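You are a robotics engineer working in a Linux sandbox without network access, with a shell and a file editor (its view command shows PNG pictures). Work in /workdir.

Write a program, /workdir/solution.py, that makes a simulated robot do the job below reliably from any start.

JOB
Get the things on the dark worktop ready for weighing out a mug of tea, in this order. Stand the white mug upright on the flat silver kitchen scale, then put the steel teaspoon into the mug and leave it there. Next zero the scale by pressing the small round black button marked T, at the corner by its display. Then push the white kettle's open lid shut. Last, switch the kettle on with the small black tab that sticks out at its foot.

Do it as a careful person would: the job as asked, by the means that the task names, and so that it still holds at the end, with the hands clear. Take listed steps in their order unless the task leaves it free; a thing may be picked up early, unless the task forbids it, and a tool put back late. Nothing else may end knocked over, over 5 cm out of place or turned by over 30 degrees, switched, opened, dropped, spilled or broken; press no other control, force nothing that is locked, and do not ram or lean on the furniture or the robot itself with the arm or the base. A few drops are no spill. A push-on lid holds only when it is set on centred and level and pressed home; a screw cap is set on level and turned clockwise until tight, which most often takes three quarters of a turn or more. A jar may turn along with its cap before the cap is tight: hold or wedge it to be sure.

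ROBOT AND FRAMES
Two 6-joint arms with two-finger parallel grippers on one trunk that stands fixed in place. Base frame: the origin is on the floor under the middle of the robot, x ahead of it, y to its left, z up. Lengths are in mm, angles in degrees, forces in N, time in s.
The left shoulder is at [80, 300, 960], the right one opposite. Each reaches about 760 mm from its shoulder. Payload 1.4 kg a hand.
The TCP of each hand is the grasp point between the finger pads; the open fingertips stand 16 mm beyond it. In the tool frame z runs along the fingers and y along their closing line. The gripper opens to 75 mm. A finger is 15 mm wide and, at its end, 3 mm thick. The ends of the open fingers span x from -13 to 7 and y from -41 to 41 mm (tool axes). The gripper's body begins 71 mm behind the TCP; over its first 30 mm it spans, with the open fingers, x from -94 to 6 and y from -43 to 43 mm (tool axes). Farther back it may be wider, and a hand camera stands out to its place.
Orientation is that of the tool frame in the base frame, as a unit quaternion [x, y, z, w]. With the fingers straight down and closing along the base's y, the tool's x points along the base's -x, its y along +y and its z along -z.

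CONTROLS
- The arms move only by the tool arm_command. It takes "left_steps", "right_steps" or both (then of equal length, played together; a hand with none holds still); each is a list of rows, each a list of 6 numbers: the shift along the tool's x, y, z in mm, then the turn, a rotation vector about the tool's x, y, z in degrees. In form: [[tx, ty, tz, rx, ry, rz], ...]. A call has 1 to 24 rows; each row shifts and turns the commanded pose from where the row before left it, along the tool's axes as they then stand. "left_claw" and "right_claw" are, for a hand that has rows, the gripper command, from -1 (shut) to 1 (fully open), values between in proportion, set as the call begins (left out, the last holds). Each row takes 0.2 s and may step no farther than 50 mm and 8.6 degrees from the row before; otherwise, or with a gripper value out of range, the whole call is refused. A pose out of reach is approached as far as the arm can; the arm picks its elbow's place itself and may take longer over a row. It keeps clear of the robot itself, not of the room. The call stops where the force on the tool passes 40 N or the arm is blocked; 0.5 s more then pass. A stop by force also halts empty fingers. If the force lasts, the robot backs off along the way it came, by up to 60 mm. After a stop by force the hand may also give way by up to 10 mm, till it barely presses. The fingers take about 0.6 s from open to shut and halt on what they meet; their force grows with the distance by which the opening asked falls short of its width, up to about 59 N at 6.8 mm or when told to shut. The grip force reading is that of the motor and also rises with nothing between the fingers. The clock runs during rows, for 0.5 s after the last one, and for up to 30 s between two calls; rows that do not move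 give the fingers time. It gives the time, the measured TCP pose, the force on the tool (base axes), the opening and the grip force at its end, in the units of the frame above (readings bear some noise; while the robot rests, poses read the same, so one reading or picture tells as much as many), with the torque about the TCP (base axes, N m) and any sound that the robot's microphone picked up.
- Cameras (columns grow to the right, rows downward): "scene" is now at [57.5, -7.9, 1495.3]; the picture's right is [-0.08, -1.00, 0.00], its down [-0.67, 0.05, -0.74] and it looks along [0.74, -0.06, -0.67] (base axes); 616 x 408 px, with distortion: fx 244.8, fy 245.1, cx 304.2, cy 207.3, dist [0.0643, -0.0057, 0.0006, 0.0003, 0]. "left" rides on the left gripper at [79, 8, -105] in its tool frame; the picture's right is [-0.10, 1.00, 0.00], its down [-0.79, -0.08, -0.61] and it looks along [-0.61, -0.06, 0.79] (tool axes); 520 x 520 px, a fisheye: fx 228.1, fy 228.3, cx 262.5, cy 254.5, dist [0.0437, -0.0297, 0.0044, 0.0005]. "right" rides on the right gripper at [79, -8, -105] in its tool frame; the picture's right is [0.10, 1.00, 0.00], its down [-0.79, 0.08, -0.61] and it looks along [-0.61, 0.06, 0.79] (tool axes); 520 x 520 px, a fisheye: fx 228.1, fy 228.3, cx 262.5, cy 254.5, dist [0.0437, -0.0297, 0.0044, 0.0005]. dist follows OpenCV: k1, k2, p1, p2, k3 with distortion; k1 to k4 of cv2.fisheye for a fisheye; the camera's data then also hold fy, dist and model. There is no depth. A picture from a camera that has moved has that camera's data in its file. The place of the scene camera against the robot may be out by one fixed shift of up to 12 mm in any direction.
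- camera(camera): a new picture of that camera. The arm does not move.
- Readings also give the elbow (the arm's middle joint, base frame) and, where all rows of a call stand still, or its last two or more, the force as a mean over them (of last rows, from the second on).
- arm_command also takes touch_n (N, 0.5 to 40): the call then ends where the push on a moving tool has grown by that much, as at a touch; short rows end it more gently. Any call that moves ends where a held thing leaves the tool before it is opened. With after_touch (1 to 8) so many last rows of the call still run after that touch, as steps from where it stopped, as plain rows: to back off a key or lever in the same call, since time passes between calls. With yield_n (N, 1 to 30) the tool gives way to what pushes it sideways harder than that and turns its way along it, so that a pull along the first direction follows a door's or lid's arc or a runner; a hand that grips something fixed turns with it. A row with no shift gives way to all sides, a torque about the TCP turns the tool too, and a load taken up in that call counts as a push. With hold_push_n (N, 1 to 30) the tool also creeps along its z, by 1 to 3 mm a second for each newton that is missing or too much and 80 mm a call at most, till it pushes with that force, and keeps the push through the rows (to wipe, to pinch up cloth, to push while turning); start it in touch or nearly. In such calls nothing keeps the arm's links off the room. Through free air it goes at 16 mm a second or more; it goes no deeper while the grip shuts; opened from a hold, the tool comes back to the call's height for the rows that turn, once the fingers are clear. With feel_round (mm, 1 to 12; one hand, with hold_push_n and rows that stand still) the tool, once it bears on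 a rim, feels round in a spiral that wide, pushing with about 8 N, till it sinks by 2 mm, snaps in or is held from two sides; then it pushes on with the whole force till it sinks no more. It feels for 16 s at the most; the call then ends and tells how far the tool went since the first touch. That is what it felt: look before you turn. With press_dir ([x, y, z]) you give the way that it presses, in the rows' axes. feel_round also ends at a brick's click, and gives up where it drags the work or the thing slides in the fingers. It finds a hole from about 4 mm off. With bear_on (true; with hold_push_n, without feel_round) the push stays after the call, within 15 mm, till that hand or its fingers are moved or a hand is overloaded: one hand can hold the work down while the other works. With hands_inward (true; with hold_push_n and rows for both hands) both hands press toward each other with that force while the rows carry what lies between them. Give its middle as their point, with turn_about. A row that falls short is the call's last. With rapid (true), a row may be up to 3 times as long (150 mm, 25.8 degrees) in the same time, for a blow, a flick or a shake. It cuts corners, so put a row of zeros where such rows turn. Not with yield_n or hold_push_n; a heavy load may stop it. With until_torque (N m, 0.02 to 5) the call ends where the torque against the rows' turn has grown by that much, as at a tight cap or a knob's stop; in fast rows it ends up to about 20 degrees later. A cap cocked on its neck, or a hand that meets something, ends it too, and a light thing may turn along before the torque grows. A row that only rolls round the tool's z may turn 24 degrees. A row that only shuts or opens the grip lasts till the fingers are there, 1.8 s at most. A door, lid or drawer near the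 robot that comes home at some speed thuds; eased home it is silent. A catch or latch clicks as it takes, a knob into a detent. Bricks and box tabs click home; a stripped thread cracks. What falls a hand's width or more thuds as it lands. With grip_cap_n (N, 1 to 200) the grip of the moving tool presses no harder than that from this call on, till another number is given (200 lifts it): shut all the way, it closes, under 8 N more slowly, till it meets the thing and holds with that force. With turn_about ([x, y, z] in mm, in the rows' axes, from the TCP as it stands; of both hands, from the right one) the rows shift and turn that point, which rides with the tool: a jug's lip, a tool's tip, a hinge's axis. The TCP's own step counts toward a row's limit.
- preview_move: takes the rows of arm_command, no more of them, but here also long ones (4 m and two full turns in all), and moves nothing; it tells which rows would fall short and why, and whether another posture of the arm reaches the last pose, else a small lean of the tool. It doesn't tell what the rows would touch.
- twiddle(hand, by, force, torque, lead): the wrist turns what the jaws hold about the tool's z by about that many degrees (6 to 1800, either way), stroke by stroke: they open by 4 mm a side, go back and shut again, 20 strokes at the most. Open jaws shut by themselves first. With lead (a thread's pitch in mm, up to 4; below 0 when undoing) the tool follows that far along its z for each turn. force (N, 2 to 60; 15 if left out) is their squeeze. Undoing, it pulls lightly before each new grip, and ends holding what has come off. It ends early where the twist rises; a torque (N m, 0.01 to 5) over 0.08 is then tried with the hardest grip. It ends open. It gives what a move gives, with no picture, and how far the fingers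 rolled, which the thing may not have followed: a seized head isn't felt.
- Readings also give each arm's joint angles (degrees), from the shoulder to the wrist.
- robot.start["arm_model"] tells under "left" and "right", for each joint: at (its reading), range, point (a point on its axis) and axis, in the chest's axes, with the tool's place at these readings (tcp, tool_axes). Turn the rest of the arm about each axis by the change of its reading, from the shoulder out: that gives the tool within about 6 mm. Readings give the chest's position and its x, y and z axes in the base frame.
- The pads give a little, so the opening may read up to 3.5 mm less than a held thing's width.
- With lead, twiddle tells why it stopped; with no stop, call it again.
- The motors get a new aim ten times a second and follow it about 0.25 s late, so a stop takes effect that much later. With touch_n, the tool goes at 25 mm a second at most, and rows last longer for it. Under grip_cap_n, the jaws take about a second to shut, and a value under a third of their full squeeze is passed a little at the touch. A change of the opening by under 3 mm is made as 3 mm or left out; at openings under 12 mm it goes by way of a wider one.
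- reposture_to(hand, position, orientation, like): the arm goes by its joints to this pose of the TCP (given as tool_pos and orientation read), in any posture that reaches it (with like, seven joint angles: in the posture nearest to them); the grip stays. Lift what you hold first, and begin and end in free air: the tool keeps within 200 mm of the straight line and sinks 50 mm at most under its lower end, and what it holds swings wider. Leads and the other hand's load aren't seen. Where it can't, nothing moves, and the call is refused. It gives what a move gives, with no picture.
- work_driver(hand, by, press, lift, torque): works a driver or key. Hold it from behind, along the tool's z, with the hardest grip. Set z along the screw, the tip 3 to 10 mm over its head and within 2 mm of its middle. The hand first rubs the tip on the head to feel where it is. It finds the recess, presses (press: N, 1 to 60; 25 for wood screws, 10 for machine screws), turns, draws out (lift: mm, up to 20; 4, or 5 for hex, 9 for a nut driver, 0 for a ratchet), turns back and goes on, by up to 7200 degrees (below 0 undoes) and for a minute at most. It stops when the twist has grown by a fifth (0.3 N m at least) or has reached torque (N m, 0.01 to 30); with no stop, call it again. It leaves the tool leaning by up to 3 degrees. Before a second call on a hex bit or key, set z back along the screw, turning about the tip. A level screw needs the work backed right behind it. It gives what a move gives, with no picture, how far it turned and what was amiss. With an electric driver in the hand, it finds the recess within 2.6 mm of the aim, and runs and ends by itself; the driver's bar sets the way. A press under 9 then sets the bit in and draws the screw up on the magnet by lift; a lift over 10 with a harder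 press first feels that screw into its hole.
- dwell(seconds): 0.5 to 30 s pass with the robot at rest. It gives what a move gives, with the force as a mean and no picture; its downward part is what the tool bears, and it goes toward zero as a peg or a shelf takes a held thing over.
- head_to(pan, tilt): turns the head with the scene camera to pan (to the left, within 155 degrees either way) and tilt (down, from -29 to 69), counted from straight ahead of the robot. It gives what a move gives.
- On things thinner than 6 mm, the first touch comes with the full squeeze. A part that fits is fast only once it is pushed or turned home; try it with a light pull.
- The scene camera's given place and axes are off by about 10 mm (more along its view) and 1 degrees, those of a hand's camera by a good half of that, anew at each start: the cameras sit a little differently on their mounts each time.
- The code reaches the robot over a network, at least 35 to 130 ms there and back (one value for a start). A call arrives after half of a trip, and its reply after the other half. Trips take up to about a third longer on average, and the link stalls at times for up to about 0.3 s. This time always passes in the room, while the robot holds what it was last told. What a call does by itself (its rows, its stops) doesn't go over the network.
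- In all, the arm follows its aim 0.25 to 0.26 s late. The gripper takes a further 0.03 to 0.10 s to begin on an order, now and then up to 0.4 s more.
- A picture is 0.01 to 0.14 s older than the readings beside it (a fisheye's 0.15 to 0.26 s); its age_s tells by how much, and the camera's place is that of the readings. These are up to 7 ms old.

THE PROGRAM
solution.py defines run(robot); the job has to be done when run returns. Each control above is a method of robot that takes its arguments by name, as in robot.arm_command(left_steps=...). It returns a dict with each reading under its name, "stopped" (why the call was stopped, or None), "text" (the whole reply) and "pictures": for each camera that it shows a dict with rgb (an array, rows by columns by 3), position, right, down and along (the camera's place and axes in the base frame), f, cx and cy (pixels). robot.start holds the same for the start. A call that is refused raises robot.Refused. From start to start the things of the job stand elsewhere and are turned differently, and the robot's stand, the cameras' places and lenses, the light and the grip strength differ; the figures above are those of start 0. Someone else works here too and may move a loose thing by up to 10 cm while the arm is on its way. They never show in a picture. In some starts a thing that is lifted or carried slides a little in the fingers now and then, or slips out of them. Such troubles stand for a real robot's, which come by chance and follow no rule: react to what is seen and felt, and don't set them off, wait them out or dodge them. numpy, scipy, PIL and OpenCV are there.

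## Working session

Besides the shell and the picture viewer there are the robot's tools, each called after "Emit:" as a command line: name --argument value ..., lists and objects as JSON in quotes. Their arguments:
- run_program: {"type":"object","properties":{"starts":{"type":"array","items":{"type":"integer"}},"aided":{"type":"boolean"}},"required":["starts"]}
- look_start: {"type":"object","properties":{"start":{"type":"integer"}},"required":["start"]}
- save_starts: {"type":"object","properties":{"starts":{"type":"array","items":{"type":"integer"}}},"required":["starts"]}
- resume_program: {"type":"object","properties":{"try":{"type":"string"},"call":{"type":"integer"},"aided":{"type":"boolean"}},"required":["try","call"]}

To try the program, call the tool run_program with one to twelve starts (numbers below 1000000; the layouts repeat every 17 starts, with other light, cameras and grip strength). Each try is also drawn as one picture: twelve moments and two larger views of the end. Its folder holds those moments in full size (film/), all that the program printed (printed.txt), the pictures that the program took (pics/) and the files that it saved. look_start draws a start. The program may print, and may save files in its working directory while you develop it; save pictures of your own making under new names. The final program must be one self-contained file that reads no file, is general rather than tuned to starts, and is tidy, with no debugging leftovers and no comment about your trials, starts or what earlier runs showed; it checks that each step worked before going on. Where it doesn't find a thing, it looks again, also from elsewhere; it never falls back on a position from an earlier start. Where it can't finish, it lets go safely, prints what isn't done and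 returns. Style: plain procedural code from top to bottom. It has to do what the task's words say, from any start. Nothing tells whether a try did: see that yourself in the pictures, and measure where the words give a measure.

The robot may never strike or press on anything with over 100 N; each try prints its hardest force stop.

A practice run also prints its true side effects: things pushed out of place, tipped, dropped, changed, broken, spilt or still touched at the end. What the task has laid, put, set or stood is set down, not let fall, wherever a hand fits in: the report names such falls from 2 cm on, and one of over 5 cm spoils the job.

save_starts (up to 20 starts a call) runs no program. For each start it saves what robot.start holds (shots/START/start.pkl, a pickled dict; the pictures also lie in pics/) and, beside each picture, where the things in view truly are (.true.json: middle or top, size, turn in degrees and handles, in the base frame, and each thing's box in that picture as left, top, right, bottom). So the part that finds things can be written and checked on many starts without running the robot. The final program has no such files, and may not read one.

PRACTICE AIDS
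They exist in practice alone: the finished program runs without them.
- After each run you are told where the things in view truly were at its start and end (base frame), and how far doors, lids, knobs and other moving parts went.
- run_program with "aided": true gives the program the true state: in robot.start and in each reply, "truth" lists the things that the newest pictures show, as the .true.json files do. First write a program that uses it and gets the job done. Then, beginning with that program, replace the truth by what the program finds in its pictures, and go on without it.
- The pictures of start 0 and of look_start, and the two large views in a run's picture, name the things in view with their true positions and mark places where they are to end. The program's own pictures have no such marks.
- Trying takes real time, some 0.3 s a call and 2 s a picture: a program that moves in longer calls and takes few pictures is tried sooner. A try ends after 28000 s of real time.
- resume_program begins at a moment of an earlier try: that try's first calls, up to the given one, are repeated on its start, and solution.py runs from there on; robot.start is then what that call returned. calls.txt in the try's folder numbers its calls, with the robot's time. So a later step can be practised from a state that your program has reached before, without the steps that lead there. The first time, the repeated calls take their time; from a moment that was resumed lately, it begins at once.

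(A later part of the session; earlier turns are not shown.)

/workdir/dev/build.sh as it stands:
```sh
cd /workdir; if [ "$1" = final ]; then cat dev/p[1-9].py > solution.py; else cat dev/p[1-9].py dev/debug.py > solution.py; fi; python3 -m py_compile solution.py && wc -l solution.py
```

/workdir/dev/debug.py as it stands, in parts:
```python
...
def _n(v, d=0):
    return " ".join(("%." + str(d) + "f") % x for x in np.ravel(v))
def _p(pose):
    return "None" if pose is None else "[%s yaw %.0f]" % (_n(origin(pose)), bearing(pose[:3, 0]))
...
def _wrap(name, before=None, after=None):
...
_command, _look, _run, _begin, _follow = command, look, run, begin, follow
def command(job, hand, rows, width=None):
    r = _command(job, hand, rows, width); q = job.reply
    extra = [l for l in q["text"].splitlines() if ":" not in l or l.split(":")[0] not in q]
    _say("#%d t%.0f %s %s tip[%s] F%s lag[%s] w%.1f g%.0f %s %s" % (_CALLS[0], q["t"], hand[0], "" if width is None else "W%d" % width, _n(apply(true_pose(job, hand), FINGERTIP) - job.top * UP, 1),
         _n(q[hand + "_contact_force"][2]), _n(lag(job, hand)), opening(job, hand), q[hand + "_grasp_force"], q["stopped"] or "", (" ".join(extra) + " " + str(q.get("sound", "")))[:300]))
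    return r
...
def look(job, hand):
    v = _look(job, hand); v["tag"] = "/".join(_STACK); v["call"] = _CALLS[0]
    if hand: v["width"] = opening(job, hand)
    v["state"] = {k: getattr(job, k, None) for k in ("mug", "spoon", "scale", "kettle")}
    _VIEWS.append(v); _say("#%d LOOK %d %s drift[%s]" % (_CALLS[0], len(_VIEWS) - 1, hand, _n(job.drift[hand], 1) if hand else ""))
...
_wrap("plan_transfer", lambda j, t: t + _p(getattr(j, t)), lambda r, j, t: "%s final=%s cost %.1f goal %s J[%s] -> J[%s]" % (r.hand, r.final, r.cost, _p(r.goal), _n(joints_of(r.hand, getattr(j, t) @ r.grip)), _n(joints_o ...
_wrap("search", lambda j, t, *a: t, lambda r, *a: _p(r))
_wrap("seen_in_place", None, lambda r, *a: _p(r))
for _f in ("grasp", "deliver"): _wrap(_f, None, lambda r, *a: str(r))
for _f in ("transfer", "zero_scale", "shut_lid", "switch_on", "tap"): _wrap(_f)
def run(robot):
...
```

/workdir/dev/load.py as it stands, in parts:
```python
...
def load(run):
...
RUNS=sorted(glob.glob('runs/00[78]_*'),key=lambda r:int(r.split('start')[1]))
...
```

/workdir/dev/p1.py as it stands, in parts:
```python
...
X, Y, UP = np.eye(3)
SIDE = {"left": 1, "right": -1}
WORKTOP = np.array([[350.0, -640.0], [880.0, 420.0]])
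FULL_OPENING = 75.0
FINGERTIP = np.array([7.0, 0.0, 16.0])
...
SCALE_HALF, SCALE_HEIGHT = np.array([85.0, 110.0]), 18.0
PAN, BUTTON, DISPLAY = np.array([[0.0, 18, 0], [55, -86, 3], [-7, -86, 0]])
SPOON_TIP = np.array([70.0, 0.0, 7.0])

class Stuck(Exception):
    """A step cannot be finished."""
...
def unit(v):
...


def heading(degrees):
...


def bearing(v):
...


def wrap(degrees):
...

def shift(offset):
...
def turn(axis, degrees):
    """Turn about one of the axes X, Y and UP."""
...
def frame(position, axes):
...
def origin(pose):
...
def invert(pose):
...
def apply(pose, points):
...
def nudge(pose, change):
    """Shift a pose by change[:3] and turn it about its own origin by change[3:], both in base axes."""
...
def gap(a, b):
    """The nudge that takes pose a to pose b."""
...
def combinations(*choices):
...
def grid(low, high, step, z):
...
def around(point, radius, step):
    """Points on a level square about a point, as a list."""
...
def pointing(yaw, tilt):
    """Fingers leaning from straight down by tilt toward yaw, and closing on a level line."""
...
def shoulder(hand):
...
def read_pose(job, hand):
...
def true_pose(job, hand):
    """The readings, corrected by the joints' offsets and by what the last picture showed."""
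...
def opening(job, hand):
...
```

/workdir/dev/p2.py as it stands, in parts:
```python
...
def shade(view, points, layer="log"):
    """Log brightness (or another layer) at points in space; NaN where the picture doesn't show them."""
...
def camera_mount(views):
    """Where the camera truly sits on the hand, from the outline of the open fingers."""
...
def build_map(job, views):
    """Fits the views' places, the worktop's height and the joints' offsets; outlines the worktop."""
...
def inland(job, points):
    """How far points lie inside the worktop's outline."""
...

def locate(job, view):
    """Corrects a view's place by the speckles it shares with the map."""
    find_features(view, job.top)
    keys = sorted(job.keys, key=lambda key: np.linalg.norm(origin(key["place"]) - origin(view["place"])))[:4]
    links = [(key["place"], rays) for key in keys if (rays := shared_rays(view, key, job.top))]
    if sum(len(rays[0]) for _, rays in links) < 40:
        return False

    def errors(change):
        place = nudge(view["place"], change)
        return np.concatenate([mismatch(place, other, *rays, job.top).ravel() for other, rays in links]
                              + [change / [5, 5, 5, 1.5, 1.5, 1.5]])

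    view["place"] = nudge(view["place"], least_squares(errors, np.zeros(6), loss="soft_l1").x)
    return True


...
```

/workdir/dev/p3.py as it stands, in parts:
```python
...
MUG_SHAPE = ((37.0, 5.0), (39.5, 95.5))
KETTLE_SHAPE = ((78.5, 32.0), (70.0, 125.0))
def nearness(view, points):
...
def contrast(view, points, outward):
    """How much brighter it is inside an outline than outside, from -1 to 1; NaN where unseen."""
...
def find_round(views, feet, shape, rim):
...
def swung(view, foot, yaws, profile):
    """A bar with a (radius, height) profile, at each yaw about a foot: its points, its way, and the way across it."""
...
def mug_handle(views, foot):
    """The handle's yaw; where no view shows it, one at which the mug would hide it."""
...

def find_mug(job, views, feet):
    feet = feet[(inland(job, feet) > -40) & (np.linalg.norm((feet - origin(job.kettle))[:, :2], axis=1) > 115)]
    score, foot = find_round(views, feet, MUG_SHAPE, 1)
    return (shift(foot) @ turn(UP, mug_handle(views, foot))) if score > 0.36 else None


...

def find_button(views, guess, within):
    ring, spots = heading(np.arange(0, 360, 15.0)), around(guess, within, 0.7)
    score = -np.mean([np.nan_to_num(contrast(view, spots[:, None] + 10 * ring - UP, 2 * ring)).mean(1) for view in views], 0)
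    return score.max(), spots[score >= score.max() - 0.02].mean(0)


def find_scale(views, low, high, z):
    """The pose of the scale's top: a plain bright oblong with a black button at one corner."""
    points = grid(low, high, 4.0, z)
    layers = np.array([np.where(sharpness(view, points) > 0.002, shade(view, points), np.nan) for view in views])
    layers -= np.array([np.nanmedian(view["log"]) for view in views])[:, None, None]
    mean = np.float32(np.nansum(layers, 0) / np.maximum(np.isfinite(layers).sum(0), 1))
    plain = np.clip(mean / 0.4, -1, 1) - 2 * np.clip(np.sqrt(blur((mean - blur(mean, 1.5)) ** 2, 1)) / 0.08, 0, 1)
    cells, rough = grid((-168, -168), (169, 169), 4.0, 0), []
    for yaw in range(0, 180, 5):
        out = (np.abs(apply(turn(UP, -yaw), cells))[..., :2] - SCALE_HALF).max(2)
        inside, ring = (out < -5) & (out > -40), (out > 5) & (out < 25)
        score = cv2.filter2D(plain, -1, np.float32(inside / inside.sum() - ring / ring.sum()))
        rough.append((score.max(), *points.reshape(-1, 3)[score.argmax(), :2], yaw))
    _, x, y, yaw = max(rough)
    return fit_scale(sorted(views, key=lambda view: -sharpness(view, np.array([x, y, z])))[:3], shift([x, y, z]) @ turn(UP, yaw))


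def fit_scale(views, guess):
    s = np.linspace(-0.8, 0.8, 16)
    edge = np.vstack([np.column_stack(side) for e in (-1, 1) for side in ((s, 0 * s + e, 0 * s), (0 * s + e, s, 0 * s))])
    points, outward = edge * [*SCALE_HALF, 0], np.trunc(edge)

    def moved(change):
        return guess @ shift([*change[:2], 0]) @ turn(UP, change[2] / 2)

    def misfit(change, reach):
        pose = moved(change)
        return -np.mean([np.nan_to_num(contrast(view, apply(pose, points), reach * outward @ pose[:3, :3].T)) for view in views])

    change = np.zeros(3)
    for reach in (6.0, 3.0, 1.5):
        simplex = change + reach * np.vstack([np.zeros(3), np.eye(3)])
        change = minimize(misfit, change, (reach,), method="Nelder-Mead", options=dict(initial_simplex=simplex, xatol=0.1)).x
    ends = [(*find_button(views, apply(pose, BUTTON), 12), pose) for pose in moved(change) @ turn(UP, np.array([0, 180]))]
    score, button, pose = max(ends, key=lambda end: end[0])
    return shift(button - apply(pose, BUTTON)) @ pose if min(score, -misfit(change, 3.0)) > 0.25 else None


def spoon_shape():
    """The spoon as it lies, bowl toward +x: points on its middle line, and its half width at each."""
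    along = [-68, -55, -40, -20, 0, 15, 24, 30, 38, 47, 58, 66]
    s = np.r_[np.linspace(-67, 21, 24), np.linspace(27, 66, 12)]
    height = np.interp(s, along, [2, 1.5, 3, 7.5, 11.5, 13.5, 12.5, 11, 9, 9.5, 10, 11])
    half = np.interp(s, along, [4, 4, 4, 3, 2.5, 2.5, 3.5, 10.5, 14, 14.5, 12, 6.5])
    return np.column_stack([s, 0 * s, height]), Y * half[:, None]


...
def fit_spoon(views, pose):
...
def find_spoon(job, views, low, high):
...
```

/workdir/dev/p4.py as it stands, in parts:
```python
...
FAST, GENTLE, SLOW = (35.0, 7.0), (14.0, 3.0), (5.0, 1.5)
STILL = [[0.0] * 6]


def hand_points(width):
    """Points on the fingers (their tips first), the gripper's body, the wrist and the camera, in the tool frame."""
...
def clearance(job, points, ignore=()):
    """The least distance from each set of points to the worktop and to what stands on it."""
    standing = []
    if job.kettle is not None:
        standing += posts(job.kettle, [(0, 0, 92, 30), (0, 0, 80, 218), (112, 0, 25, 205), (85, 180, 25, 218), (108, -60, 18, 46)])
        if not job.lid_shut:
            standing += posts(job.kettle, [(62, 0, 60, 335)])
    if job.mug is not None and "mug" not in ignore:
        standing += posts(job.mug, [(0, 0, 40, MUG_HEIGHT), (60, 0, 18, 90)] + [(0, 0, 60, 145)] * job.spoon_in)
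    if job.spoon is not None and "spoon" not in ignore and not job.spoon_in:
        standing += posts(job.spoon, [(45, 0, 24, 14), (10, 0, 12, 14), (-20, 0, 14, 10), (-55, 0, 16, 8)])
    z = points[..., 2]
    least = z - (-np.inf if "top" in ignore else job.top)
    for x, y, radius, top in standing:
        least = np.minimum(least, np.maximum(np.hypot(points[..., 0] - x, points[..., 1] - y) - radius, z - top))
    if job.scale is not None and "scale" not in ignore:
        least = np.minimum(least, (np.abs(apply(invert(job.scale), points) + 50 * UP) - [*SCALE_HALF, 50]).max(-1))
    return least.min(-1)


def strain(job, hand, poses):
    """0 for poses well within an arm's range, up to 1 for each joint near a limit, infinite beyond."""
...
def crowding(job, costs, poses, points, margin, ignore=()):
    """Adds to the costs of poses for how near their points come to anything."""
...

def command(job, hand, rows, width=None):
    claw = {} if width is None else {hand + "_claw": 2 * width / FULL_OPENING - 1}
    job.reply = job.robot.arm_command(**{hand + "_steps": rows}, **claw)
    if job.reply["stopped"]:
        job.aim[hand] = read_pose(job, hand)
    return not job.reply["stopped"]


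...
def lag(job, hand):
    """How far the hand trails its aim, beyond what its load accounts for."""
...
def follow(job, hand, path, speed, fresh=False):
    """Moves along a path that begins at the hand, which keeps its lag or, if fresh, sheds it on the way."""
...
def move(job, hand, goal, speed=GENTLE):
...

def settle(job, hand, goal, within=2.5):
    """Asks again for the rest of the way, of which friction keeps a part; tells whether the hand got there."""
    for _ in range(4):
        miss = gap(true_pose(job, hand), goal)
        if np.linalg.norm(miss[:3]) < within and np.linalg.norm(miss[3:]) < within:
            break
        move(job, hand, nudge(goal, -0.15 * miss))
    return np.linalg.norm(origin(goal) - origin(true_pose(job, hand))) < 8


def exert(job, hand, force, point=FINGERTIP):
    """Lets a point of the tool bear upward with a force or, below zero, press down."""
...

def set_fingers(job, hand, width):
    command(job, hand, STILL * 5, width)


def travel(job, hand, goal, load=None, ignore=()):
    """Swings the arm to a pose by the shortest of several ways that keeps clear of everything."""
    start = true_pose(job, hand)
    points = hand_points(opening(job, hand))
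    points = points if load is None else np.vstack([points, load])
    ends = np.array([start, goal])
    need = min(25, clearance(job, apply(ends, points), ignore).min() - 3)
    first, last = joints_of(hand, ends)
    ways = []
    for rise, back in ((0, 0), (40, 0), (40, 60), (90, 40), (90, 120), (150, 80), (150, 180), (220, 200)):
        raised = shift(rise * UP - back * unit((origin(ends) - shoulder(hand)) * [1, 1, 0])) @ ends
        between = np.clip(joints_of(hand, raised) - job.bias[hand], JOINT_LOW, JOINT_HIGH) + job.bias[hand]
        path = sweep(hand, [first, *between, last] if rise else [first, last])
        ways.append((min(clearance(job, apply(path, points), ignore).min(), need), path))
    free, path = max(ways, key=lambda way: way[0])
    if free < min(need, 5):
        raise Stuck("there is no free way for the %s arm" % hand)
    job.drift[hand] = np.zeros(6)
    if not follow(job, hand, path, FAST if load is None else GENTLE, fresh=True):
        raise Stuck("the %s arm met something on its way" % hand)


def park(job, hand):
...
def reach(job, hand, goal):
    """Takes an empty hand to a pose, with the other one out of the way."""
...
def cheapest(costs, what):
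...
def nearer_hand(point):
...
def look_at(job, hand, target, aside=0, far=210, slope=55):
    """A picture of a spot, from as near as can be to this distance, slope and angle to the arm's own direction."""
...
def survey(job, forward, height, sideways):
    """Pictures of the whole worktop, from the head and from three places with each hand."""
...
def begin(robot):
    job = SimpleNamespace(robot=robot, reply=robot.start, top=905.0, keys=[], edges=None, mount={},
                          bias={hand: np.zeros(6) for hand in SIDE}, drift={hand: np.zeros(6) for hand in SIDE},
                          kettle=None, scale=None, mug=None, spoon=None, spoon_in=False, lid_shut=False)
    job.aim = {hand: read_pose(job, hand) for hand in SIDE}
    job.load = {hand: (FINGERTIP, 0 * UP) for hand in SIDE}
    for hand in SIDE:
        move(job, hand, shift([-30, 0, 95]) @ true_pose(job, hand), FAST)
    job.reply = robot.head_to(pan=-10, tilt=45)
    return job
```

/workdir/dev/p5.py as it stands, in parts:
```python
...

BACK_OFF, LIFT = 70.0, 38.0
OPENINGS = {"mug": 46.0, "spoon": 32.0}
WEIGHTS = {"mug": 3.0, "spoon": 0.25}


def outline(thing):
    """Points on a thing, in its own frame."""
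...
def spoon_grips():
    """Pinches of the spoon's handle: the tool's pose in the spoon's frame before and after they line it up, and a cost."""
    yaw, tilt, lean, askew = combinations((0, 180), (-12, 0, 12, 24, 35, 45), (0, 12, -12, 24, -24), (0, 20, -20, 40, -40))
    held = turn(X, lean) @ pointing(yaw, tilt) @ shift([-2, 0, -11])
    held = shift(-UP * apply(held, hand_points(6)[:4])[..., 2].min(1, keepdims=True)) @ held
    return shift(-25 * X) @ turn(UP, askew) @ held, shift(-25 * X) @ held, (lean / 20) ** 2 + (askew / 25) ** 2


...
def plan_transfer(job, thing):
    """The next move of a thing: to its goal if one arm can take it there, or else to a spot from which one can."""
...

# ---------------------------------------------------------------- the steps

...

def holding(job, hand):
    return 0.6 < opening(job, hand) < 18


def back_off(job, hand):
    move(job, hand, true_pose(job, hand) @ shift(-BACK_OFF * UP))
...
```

View /workdir/v/a.png

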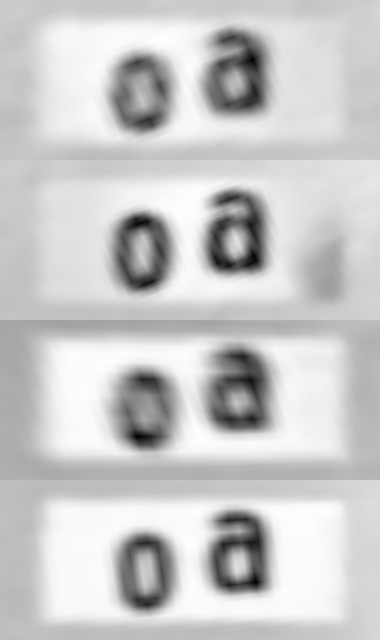

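```bash
cd /workdir; python3 - <<'E'
s=open('dev/p1.py').read()
s=s.replace("[55, -86, 3], [-7, -86, 0]])","[55, -86, 3], [-2, -86, 0]])")
s=s.replace('''SPOON_TIP =''','''HINGE, TAB_YAW, GAUGE_YAW = np.array([62.0, 0, 215]), -60.0, -101.0
SPOON_TIP =''')
open('dev/p1.py','w').write(s)

s=open('dev/p2.py').read()
s=s.replace('''def locate(job, view):''','''def resting(job, points):
    """Points brought to the height of what lies under them: the scale or the worktop."""
    on_scale = (np.abs(apply(invert(job.scale), points))[..., :2] < SCALE_HALF).all(-1)
    return points * [1, 1, 0] + UP * (job.top + SCALE_HEIGHT * on_scale)[..., None]


def locate(job, view):''')
open('dev/p2.py','w').write(s)

s=open('dev/p3.py').read()
a=s.index('def find_mug('); b=s.index('def find_button(')
s=s[:a]+'''def find_mug(job, views, low, high):
    feet = resting(job, grid(low, high, 6.0, 0).reshape(-1, 3))
    feet = feet[(inland(job, feet) > -40) & (np.linalg.norm((feet - origin(job.kettle))[:, :2], axis=1) > 115)]
    score, foot = find_round(views, feet, MUG_SHAPE, 1)
    return shift(foot) @ turn(UP, mug_handle(views, foot)) if score > 0.36 else None


def find_kettle(job, views, low, high):
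    """The kettle's pose, with its x toward the handle, which shows roughly, and the water gauge finely, how it is turned."""
    score, foot = find_round(views, grid(low, high, 7.0, job.top).reshape(-1, 3), KETTLE_SHAPE, 0)
    yaws, total = np.arange(0, 360, 0.5), 0
    handle = np.array([[85, 196], [100, 196], [115, 190]] + [[127, z] for z in range(175, 80, -15)] + [[115, 62], [100, 58]])
    gauge = np.linspace([76, 60], [68, 150], 8)
    for view in views:
        points, _, across = swung(view, foot, yaws, handle)
        darker = (shade(view, points + 18 * across) + shade(view, points - 18 * across)) / 2 - shade(view, points)
        total = total + nearness(view, foot) * np.nan_to_num(np.tanh(darker / 0.7)).mean(1)
        facing = heading(yaws + GAUGE_YAW) @ unit(origin(view["place"]) - foot) > 0.4
        for side in (1, -1):
            points = swung(view, foot, yaws + GAUGE_YAW + 9.5 * side, gauge)[0]
            inward = -2.5 * side * heading(yaws + GAUGE_YAW + 90)[:, None]
            total = total + nearness(view, foot) * facing * np.nan_to_num(contrast(view, points, inward)).mean(1)
    return shift(foot) @ turn(UP, yaws[np.argmax(total)]) if score > 0.45 else None


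'''+s[b:]
a=s.index('def fit_scale('); b=s.index('def spoon_shape(')
s=s[:a]+'''def scale_score(views, poses, reach):
    """How well the scale's bright outline fits at each pose."""
    s = np.linspace(-0.8, 0.8, 16)
    edge = np.vstack([np.column_stack(side) for e in (-1, 1) for side in ((s, 0 * s + e, 0 * s), (0 * s + e, s, 0 * s))])
    points, outward = apply(poses, edge * [*SCALE_HALF, 0]), reach * np.trunc(edge) @ poses[..., :3, :3].swapaxes(-1, -2)
    return np.mean([np.nan_to_num(contrast(view, points, outward)).mean(-1) for view in views], 0)


def fit_scale(views, pose):
    for step in (4.0, 1.5, 0.5):
        x, y, yaw = combinations(*[np.arange(-3, 4) * step] * 3)
        poses = pose @ shift(np.column_stack([x, y, 0 * x])) @ turn(UP, yaw / 2)
        pose = poses[scale_score(views, poses, 1 + step).argmax()]
    ends = [(*find_button(views, apply(end, BUTTON), 12), end) for end in pose @ turn(UP, np.array([0, 180]))]
    score, button, pose = max(ends, key=lambda end: end[0])
    return shift(button - apply(pose, BUTTON)) @ pose if min(score, scale_score(views, pose, 3.0)) > 0.25 else None


'''+s[b:]
s+='''

# ---------------------------------------------------------------- checking the results

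def scale_has_moved(job, views):
    offsets = around(0 * UP, 110, 5.0)
    score = scale_score(views, shift(offsets) @ job.scale, 5.0)
    return score.max() > 1.5 * score[np.linalg.norm(offsets, axis=1) < 12].max() + 0.05


def mug_is_on_pan(job):
    return job.mug is not None and np.linalg.norm(origin(job.mug) - apply(job.scale, PAN)) < 30


def spoon_is_in_mug(job, views):
    return True


def display_reads_zero(job, view):
    """Matches the display against a drawn '0 g'."""
    ring, share = heading(np.arange(0, 360, 15.0)), np.linspace(0, 1, 8)[:, None]
    strokes = np.vstack([[-9.4, 2.4, 0] + ring * [4.3, 6.8, 0], [9.4, 1, 0] + ring * [4.3, 4.8, 0],
                         [13.6, 6, 0] - share * [0, 12, 0], [5, -8.5, 0] + share * [7, 0, 0]])
    cells = grid((-27, -10), (27.5, 10.5), 1.0, 0)
    ink = np.exp(-cdist(cells.reshape(-1, 3), strokes).min(1) ** 2 / 5).reshape(cells.shape[:2])
    seen = shade(view, apply(job.scale @ shift(DISPLAY), grid((-33, -15), (33.5, 15.5), 1.0, 0)))
    return cv2.matchTemplate(-np.nan_to_num(seen), np.float32(ink), cv2.TM_CCOEFF_NORMED).max() > 0.6


def lid_stands_open(job, view):
    """Whether the black lid shows anywhere over the kettle, darker by far than its body."""
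    spots = np.array([[-r, y, 5] for r in (45, 60, 75, 90) for y in (-20, 0, 20)])
    points = apply(job.kettle @ shift(HINGE) @ turn(Y, np.arange(36, 97, 6.0)), spots)
    return (shade(view, points) < np.nanmedian(view["log"]) - 0.7).mean(1).max() > 0.6


def lamp_is_lit(job, view):
    blue = shade(view, apply(job.kettle, around(112 * heading(TAB_YAW) + 36 * UP, 22, 1.5)), "blue")
    return (blue > np.nanmedian(view["blue"]) + 0.5).mean() > 0.03
'''
open('dev/p3.py','w').write(s)

s=open('dev/p4.py').read()
s=s.replace('''def command(job, hand, rows, width=None):
    claw = {} if width is None else {hand + "_claw": 2 * width / FULL_OPENING - 1}
    job.reply = job.robot.arm_command(**{hand + "_steps": rows}, **claw)
    if job.reply["stopped"]:
        job.aim[hand] = read_pose(job, hand)
''','''def command(job, hand, rows, **options):
    job.reply = job.robot.arm_command(**{hand + "_steps": rows}, **options)
    if job.reply["stopped"]:
        job.aim[hand], job.load[hand] = read_pose(job, hand), NO_LOAD
''')
s=s.replace('''def set_fingers(job, hand, width):
    command(job, hand, STILL * 5, width)''','''def set_fingers(job, hand, width, squeeze=200):
    command(job, hand, STILL * 7, grip_cap_n=squeeze, **{hand + "_claw": 2 * width / FULL_OPENING - 1})''')
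s=s.replace("STILL = [[0.0] * 6]\n","STILL = [[0.0] * 6]\nNO_LOAD = (FINGERTIP, 0 * UP)\n")
s=s.replace("job.load = {hand: (FINGERTIP, 0 * UP) for hand in SIDE}","job.load = {hand: NO_LOAD for hand in SIDE}")
s=s.replace('''    if not follow(job, hand, path, FAST if load is None else GENTLE, fresh=True):
        raise''','''    if not follow(job, hand, path, FAST if load is None else GENTLE, fresh=True) and (load is None or holding(job, hand)):
        raise''')
s=s.replace("(108, -60, 18, 46)","(112, TAB_YAW, 18, 44)")
open('dev/p4.py','w').write(s)
s=open('dev/p1.py').read()
s+='''

def holding(job, hand):
    return 0.5 < opening(job, hand) < 18
'''
open('dev/p1.py','w').write(s)

s=open('dev/p5.py').read()
s=s.replace("(lean / 20) ** 2 + (askew / 25) ** 2","(lean / 13) ** 2 + (askew / 25) ** 2")
s=s.replace('''WEIGHTS = {"mug": 3.0, "spoon": 0.25}
''','''WEIGHTS = {"mug": 3.0, "spoon": 0.25}
SQUEEZES = {"mug": 200.0, "spoon": 18.0}
''')
s=s[:s.index('# ---------------------------------------------------------------- the steps')].rstrip()+"\n"
open('dev/p5.py','w').write(s)
E
cat > dev/p6.py <<'E'


# ---------------------------------------------------------------- looking for things and carrying them

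def area(point, radius):
    return point[:2] - radius, point[:2] + radius


def looks_round(job, hand, target):
    return [look_at(job, hand, target, aside) for aside in (0, 45, -45)]


def search(job, find, near, what, views=None):
    """Looks for a thing round where it should be, from three sides, and then all over the worktop."""
    if near is not None:
        found = find(job, views or looks_round(job, nearer_hand(near), near + 30 * UP), *area(near, 150))
        if found is not None:
            return found
    for forward, height, sideways in ((490, 175, 50), (460, 200, -30)):
        found = find(job, survey(job, forward, height, sideways)[1:], *WORKTOP)
        if found is not None:
            return found
    raise Stuck("the %s was not found" % what)


def seen_in_place(job, thing, view):
    """The thing's pose by a close view, or None if it doesn't show where it was."""
    if thing == "spoon":
        return job.spoon if fit_spoon([view], job.spoon)[0] > 0.7 else None
    score, foot = find_round([view], around(origin(job.mug), 120, 5.0), MUG_SHAPE, 1)
    return frame(foot, job.mug[:3, :3]) if score > 0.3 and np.linalg.norm(foot - origin(job.mug)) < 15 else None


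def back_off(job, hand):
    move(job, hand, shift(10 * UP) @ true_pose(job, hand) @ shift(-BACK_OFF * UP))


def let_go(job, hand, width):
    exert(job, hand, 0)
    for step in (14, width):
        set_fingers(job, hand, step)
    back_off(job, hand)
    set_fingers(job, hand, FULL_OPENING)


def grasp(job, thing, plan):
    """Grips the thing and lifts it a little; tells whether it is in the hand."""
    hand, tool = plan.hand, getattr(job, thing) @ plan.grip
    set_fingers(job, hand, OPENINGS[thing])
    settle(job, hand, tool @ shift(-BACK_OFF * UP), 4)
    ready = tool if thing == "mug" else shift(12 * UP) @ tool
    move(job, hand, ready)
    if miss(job, hand, ready) > 15 or not settle(job, hand, ready):
        return False
    if thing == "spoon":
        move(job, hand, shift(-4 * UP) @ tool, SLOW)
        exert(job, hand, -1)
    set_fingers(job, hand, 0, SQUEEZES[thing])
    if holding(job, hand):
        exert(job, hand, WEIGHTS[thing], origin(invert(plan.held)))
        if move(job, hand, shift(LIFT * UP) @ tool, SLOW):
            settle(job, hand, shift(LIFT * UP) @ tool, 5)
    return holding(job, hand)


def deliver(job, thing, plan):
    """Carries the held thing to the plan's goal and lowers it; tells whether it stayed in the hand."""
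    hand, entry, goal = plan.hand, plan.entry @ plan.held, plan.goal @ plan.held
    if thing == "mug":
        move(job, hand, entry)
    else:
        travel(job, hand, entry, apply(invert(plan.held), outline(thing)), (thing,))
    view = look(job, hand)
    if not holding(job, hand):
        return False
    if thing == "mug" and plan.final and scale_has_moved(job, [view, look(job, None)]):
        goal = job.mug @ plan.held
        entry, job.scale_moved = shift(LIFT * UP) @ goal, True
        move(job, hand, entry)
    settle(job, hand, entry, 3)
    if holding(job, hand) and move(job, hand, shift(-3 * UP) @ goal, SLOW):
        exert(job, hand, -0.5 * (thing == "mug"), job.load[hand][0])
    look(job, hand)
    return holding(job, hand)


def hop(job, thing, check):
    """One try at moving a thing to its goal or toward it; returns where on the worktop it should now be."""
    plan, start = plan_transfer(job, thing), getattr(job, thing)
    reach(job, plan.hand, start @ plan.grip @ shift(-BACK_OFF * UP))
    seen = seen_in_place(job, thing, look(job, plan.hand))
    if seen is None and check:
        return origin(start), False
    setattr(job, thing, start if seen is None else seen)
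    if grasp(job, thing, plan):
        deliver(job, thing, plan)
    left = true_pose(job, plan.hand) @ invert(plan.held)
    if thing == "mug":
        job.mug = shift(resting(job, origin(left))) @ turn(UP, bearing(left[:3, 0]))
    let_go(job, plan.hand, OPENINGS[thing])
    return resting(job, origin(left)), True


def press_pose(job, point, yaws, tilts):
    """The hand and pose that best put the shut fingertips on a point, the first yaw and tilt being the wish."""
    yaw, tilt = combinations(yaws, tilts)
    poses = shift(point) @ pointing(yaw, tilt) @ shift(-FINGERTIP)
    wish = np.abs(wrap(yaw - yaws[0])) / 90 + np.abs(tilt - tilts[0]) / 20
    costs = [crowding(job, wish + strain(job, hand, poses) + strain(job, hand, shift(35 * UP) @ poses), poses,
                      hand_points(0)[4:], 8) for hand in SIDE]
    h, n = cheapest(costs, "reach the control")
    return list(SIDE)[h], poses[n]


def press(job, hand, tool, force):
    """Presses straight down with the shut fingertips at this pose, and draws back."""
    set_fingers(job, hand, 0)
    move(job, hand, shift(10 * UP) @ tool)
    if settle(job, hand, shift(10 * UP) @ tool, 2):
        move(job, hand, shift(-2 * UP) @ tool, SLOW)
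        exert(job, hand, -force)
        exert(job, hand, 0)
    move(job, hand, shift(35 * UP) @ tool)
    set_fingers(job, hand, FULL_OPENING)


# ---------------------------------------------------------------- the steps

def map_the_worktop(job):
    for forward, height, sideways in ((470, 180, 0), (440, 200, 40), (480, 170, -40)):
        job.keys, job.kettle, job.scale = [], None, None
        views = survey(job, forward, height, sideways)
        job.mount = {hand: camera_mount([view for view in views if view["hand"] == hand]) for hand in SIDE}
        if build_map(job, views) and build_map(job, views):
            job.kettle, job.scale = find_kettle(job, views, *WORKTOP), find_scale(job, views, *WORKTOP)
        if job.kettle is not None and job.scale is not None:
            job.mug = find_mug(job, views, *WORKTOP)
            job.spoon = find_spoon(job, views[1:], *WORKTOP)
            return
    raise Stuck("the kettle and the scale were not both found")


def stand_mug_on_scale(job):
    if job.mug is None:
        job.mug = search(job, find_mug, None, "mug")
    tried = True
    for _ in range(ATTEMPTS):
        before = origin(job.mug)
        near, tried = hop(job, "mug", tried)
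        if job.scale_moved:
            job.scale, job.scale_moved = search(job, find_scale, origin(job.scale), "scale"), False
        job.mug = search(job, find_mug, near, "mug")
        if mug_is_on_pan(job):
            return
        tried = tried or np.linalg.norm(origin(job.mug) - before) > 15
    raise Stuck("the mug would not get onto the scale")


def put_spoon_in_mug(job):
    near, tried = None if job.spoon is None else origin(job.spoon), True
    for _ in range(ATTEMPTS):
        job.spoon = search(job, find_spoon, near, "spoon")
        near, tried = hop(job, "spoon", tried or np.linalg.norm(origin(job.spoon) - near) > 15)
        if tried and np.linalg.norm(near - origin(job.mug)) < 110:
            views = looks_round(job, nearer_hand(near), origin(job.mug) + 70 * UP)
            job.mug = search(job, find_mug, origin(job.mug), "mug", views)
            if not mug_is_on_pan(job):
                raise Stuck("the mug is no longer on the scale")
            job.spoon_in = spoon_is_in_mug(job, views)
            if job.spoon_in:
                return
    raise Stuck("the spoon would not get into the mug")


def zero_scale(job):
    for force in (5, 6, 7, 7):
        button = apply(job.scale, BUTTON)
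        yaws = bearing(button - shoulder(nearer_hand(button))) + np.array([0, 15, -15, 30, -30, 50, -50])
        hand, tool = press_pose(job, button, yaws, (25, 35, 45))
        reach(job, hand, shift(35 * UP) @ tool)
        score, seen = find_button([look(job, hand)], button, 12)
        if score > 0.25:
            press(job, hand, shift(seen - button) @ tool, force)
            if any(display_reads_zero(job, look_at(job, hand, apply(job.scale, DISPLAY), aside, 170)) for aside in (0, -35)):
                return
        job.scale = search(job, find_scale, origin(job.scale), "scale")
    raise Stuck("the display would not read zero")


def lid_stroke(job):
    """The hand, and its way, that best take the lid down with the fingertips, beside its knob."""
    options = []
    for hand in SIDE:
        side = np.sign(apply(invert(job.kettle), shoulder(hand))[1])
        tips = apply(job.kettle @ shift(HINGE) @ turn(Y, np.r_[107, np.linspace(85, 0, 18)]), np.array([-68, 30 * side, 14]))
        yaw, tilt = combinations(bearing(tips[9] - shoulder(hand)) + np.array([0, 10, -10]), np.arange(80, 116, 5))
        paths = shift(tips) @ (pointing(yaw, tilt) @ shift(-FINGERTIP))[:, None]
        costs = strain(job, hand, paths).mean(1) + (tilt - 80) / 20 + np.abs(heading(yaw) @ job.kettle[:3, 0])
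        options.append((costs.min(), hand, paths[costs.argmin()]))
    return options[cheapest([option[0] for option in options], "reach the lid")[0]][1:]


def shut_lid(job):
    for _ in range(3):
        hand, path = lid_stroke(job)
        reach(job, hand, path[0] @ shift(-80 * UP))
        look(job, hand)
        set_fingers(job, hand, 0)
        move(job, hand, path[0])
        settle(job, hand, path[0], 4)
        follow(job, hand, np.concatenate([true_pose(job, hand)[None], path[1:]]), SLOW)
        exert(job, hand, -2.5)
        down = true_pose(job, hand)[2, 3] < path[-1][2, 3] + 10
        exert(job, hand, 0)
        for pose in (shift(30 * UP) @ path[-1], path[-1] @ shift(-110 * UP) , path[0] @ shift(-80 * UP)):
            move(job, hand, pose)
        job.lid_shut = down and not lid_stands_open(job, look(job, hand))
        set_fingers(job, hand, FULL_OPENING)
        if job.lid_shut:
            return
        job.kettle = search(job, find_kettle, origin(job.kettle), "kettle")
    raise Stuck("the lid would not shut")


def switch_kettle_on(job):
    for force in (5, 6, 7, 7):
        tab = apply(job.kettle, 111 * heading(TAB_YAW) + 42 * UP)
        views = [look_at(job, nearer_hand(tab), tab + 30 * UP, aside, slope=40) for aside in (-40, 0)]
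        job.kettle = search(job, find_kettle, origin(job.kettle), "kettle", views)
        tab = apply(job.kettle, 111 * heading(TAB_YAW) + 42 * UP)
        yaws = bearing(origin(job.kettle) - tab) + np.array([0, 15, -15, 30, -30, 45, -45])
        hand, tool = press_pose(job, tab, yaws, (40, 45, 50, 55))
        standoff = shift(35 * UP) @ tool @ shift(-20 * UP)
        reach(job, hand, standoff)
        look(job, hand)
        press(job, hand, tool, force)
        move(job, hand, standoff)
        if lamp_is_lit(job, look(job, hand)):
            return
    raise Stuck("the kettle's lamp would not light")


def withdraw(job, hand):
    """Lowers whatever a hand still holds till it bears on something, lets go, and parks the hand."""
    if holding(job, hand):
        for _ in range(25):
            if lag(job, hand)[2] < -18 or not move(job, hand, shift(-12 * UP) @ true_pose(job, hand), SLOW):
                break
        let_go(job, hand, OPENINGS["spoon"])
    park(job, hand)


def run(robot):
    job = begin(robot)
    steps = [("stand the mug on the scale", stand_mug_on_scale), ("put the spoon into the mug", put_spoon_in_mug),
             ("zero the scale", zero_scale), ("shut the kettle's lid", shut_lid), ("switch the kettle on", switch_kettle_on)]
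    try:
        map_the_worktop(job)
        while steps:
            steps[0][1](job)
            steps.pop(0)
    except (Stuck, robot.Refused) as reason:
        print("Stopped: %s. Not done: %s." % (reason, ", ".join(name for name, _ in steps)))
    for hand in SIDE:
        try:
            withdraw(job, hand)
        except (Stuck, robot.Refused) as reason:
            print("The %s hand is not parked: %s." % (hand, reason))
E
python3 - <<'E'
s=open('/workdir/dev/p3.py').read()
s=s.replace('''def find_scale(views, low, high, z):
    """The pose of the scale's top: a plain bright oblong with a black button at one corner."""
''','''def find_scale(job, views, low, high):
    """The pose of the scale's top: a plain bright oblong with a black button at one corner."""
    z, low, high = job.top + SCALE_HEIGHT, np.maximum(low - 130, WORKTOP[0]), np.minimum(high + 130, WORKTOP[1])
''')
open('/workdir/dev/p3.py','w').write(s)
s=open('/workdir/dev/p4.py').read()
s=s.replace('''def settle(job''','''def miss(job, hand, goal):
    return np.linalg.norm(origin(goal) - origin(true_pose(job, hand)))


def settle(job''')
s=s.replace('''        miss = gap(true_pose(job, hand), goal)
        if np.linalg.norm(miss[:3]) < within and np.linalg.norm(miss[3:]) < within:
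            break
        move(job, hand, nudge(goal, -0.15 * miss))
    return np.linalg.norm(origin(goal) - origin(true_pose(job, hand))) < 8''','''        rest = gap(true_pose(job, hand), goal)
        if np.linalg.norm(rest.reshape(2, 3), axis=1).max() < within or not move(job, hand, nudge(goal, -0.15 * rest)):
            break
    return miss(job, hand, goal) < 8''')
s=s.replace("spoon_in=False, lid_shut=False)","scale_moved=False, spoon_in=False, lid_shut=False)")
open('/workdir/dev/p4.py','w').write(s)
s=open('/workdir/dev/p5.py').read()
s=s.replace("BACK_OFF, LIFT = 70.0, 38.0\n","BACK_OFF, LIFT, ATTEMPTS = 70.0, 38.0, 12\n")
open('/workdir/dev/p5.py','w').write(s)
s=open('/workdir/dev/debug.py').read()
s=s.replace("def command(job, hand, rows, width=None):\n    r = _command(job, hand, rows, width); q = job.reply\n","def command(job, hand, rows, **o):\n    r = _command(job, hand, rows, **o); q = job.reply; width = (o[hand + '_claw'] + 1) * 37.5 if hand + '_claw' in o else None\n")
s=s.replace('''extra = [l for l in q["text"].splitlines() if ":" not in l or l.split(":")[0] not in q]''','''extra = [l for l in q["text"].splitlines() if not l.startswith(("left", "right", "chest", "head pan", "t:", "stopped"))]''')
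s=s.replace('''_wrap("search", lambda j, t, *a: t, lambda r, *a: _p(r))''','''_wrap("search", lambda j, f, n, w, *a: w + (" near " + _n(n) if n is not None else ""), lambda r, *a: _p(r))''')
s=s.replace('("grasp", "deliver")','("grasp", "deliver", "scale_has_moved", "spoon_is_in_mug", "display_reads_zero", "lid_stands_open", "lamp_is_lit")')
s=s.replace('("transfer", "zero_scale", "shut_lid", "switch_on", "tap")','("stand_mug_on_scale", "put_spoon_in_mug", "zero_scale", "shut_lid", "switch_kettle_on", "press", "survey")')
open('/workdir/dev/debug.py','w').write(s)
E
sh dev/build.sh; cat > dev/t.py <<'E'
exec(open('dev/load.py').read())
import inspect
for f,old,new in (('display_reads_zero','.max() > 0.6','.max()'),('lid_stands_open','.max() > 0.6','.max()'),('lamp_is_lit','.mean() > 0.03','.mean()')):
    src=open('dev/p3.py').read(); a=src.index('def '+f); b=src.find('\n\n\n',a); exec(src[a:b if b>0 else None].replace(old,new))
for r in ('009_start53','010_start53','010_start51'):
  job,V,T=load('runs/'+r)
  k=find_kettle(job,V[:7],*WORKTOP); sc=find_scale(job,V[:7],*WORKTOP); print(r,origin(k),bearing(k[:3,0]),origin(sc),bearing(sc[:3,0]),origin(job.scale),bearing(job.scale[:3,0]))
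  print(' disp',[(i,round(float(display_reads_zero(job,v)),2)) for i,v in enumerate(V) if 'zero' in v['tag'] or i in (1,2,3) or v['tag']==''])
  print(' lid',[(i,round(float(lid_stands_open(job,v)),2)) for i,v in enumerate(V) if 'lid' in v['tag']])
  print(' lamp',[(i,round(float(lamp_is_lit(job,v)),3)) for i,v in enumerate(V) if 'switch' in v['tag']])
  print(' moved',[(i,scale_has_moved(job,[v,V[0]])) for i,v in enumerate(V) if 'deliver' in v['tag']][:4])
  S=[v for v in V if 'switch' in v['tag']]
  if S: k=find_kettle(job,S[:2],*area(origin(k),150)); print(origin(k),bearing(k[:3,0]))
for r in RUNS:
  job,V,T=load(r); k=find_kettle(job,V[:7],*WORKTOP); sc=find_scale(job,V[:7],*WORKTOP); print(r,origin(k),bearing(k[:3,0]),origin(sc),round(bearing(sc[:3,0]),1),round(float(display_reads_zero(SimpleNamespace(scale=sc),V[2])),2))
E
python3 dev/t.py 2>&1 | grep -v Warn
```

```text
1338 solution.py
009_start53 [ 727.5 -246.   908.6] -91.0 [598.4  67.  926.6] -179.0 [598.1  66.8 926.6] -179.06273532215658
 disp [(1, 0.9), (2, 0.91), (3, 0.93), (16, 0.22), (17, 0.34), (18, 0.06), (19, -0.02), (20, 0.22)]
 lid []
 lamp []
 moved [(8, np.False_), (9, np.False_), (13, np.False_), (14, np.False_)]
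010_start53 [ 727.5 -246.   908.6] -91.0 [598.3  67.3 926.6] -179.0 [598.2  67.2 926.6] -178.98475420322134
 disp [(1, 0.89), (2, 0.91), (3, 0.92), (14, 0.27), (19, 0.26), (20, 0.24), (21, 0.35), (22, 0.05), (23, 0.06), (24, 0.89)]
 lid [(25, 1.0), (26, 1.0), (27, 1.0), (28, 0.08), (29, 0.08), (30, 0.0), (31, 1.0)]
 lamp [(32, 0.0), (33, 0.0), (34, 0.0), (35, 0.0), (36, 0.537), (37, 0.51), (38, 0.22)]
 moved [(12, np.False_), (13, np.False_), (17, np.False_), (18, np.False_)]
[ 728.  -246.5  908.6] -91.0
010_start51 [779.5 -88.5 910.5] -91.0 [649.6 221.1 928.5] -179.25000000000003 [650.1 221.2 928.5] -179.0109620712371
 disp [(1, 0.88), (2, 0.9), (3, 0.0), (13, 0.3), (25, 0.0), (26, 0.26), (27, 0.23), (28, 0.15), (29, 0.81), (30, 0.93)]
 lid [(31, 0.5), (32, 1.0), (33, 1.0), (34, 0.17), (35, 0.08), (36, 0.17), (37, 0.0)]
 lamp [(38, 0.0), (39, 0.0), (40, 0.0), (41, 0.0), (42, 0.412), (43, 0.396), (44, 0.431)]
 moved [(8, np.False_), (9, np.False_), (11, np.False_), (12, np.False_)]
[780.5 -89.  910.5] -91.0
runs/007_start34 [778.5 -87.5 908.9] -90.49999999999999 [649.6 221.  926.9] -178.8 0.89
runs/008_start35 [ 757.  -187.   907.2] -90.49999999999999 [624.7 122.6 925.2] -178.8 0.84
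runs/008_start36 [ 728.5 -248.5  906.4] -91.0 [601.2  65.4 924.4] -179.3 0.91
runs/008_start37 [ 758.  -105.   907.1] -91.99999999999999 [633.1 208.8 925.1] 180.0 0.9
runs/007_start38 [ 766.  -105.   909.5] -91.99999999999999 [642.7 205.1 927.5] 179.8 0.88
runs/008_start39 [ 758.5 -107.   909.6] -92.50000000000001 [637.6 205.  927.6] 179.5 0.89
runs/008_start40 [ 764.5 -117.   905.7] -93.5 [645.7 197.6 923.7] 178.8 0.85
runs/008_start41 [ 767.5 -116.   903.3] -93.00000000000003 [646.9 202.5 921.3] 179.0 0.91
runs/008_start42 [ 713.5 -246.   910.3] -91.0 [586.3  63.2 928.3] -179.5 0.9
runs/008_start43 [ 721.5 -249.5  907.9] -91.0 [595.4  63.4 925.9] -179.8 0.9
runs/008_start44 [ 701.  -256.5  910.2] -91.99999999999999 [578.8  56.  928.2] 179.5 0.88
runs/008_start45 [ 719.5 -239.5  906.3] -90.00000000000001 [587.6  71.3 924.3] -178.8 0.87
```

```bash
cd /workdir; sed -i 's/-60.0, -101.0/-60.0, -102.5/' dev/p1.py; sh dev/build.sh
```

```text
1338 solution.py
```

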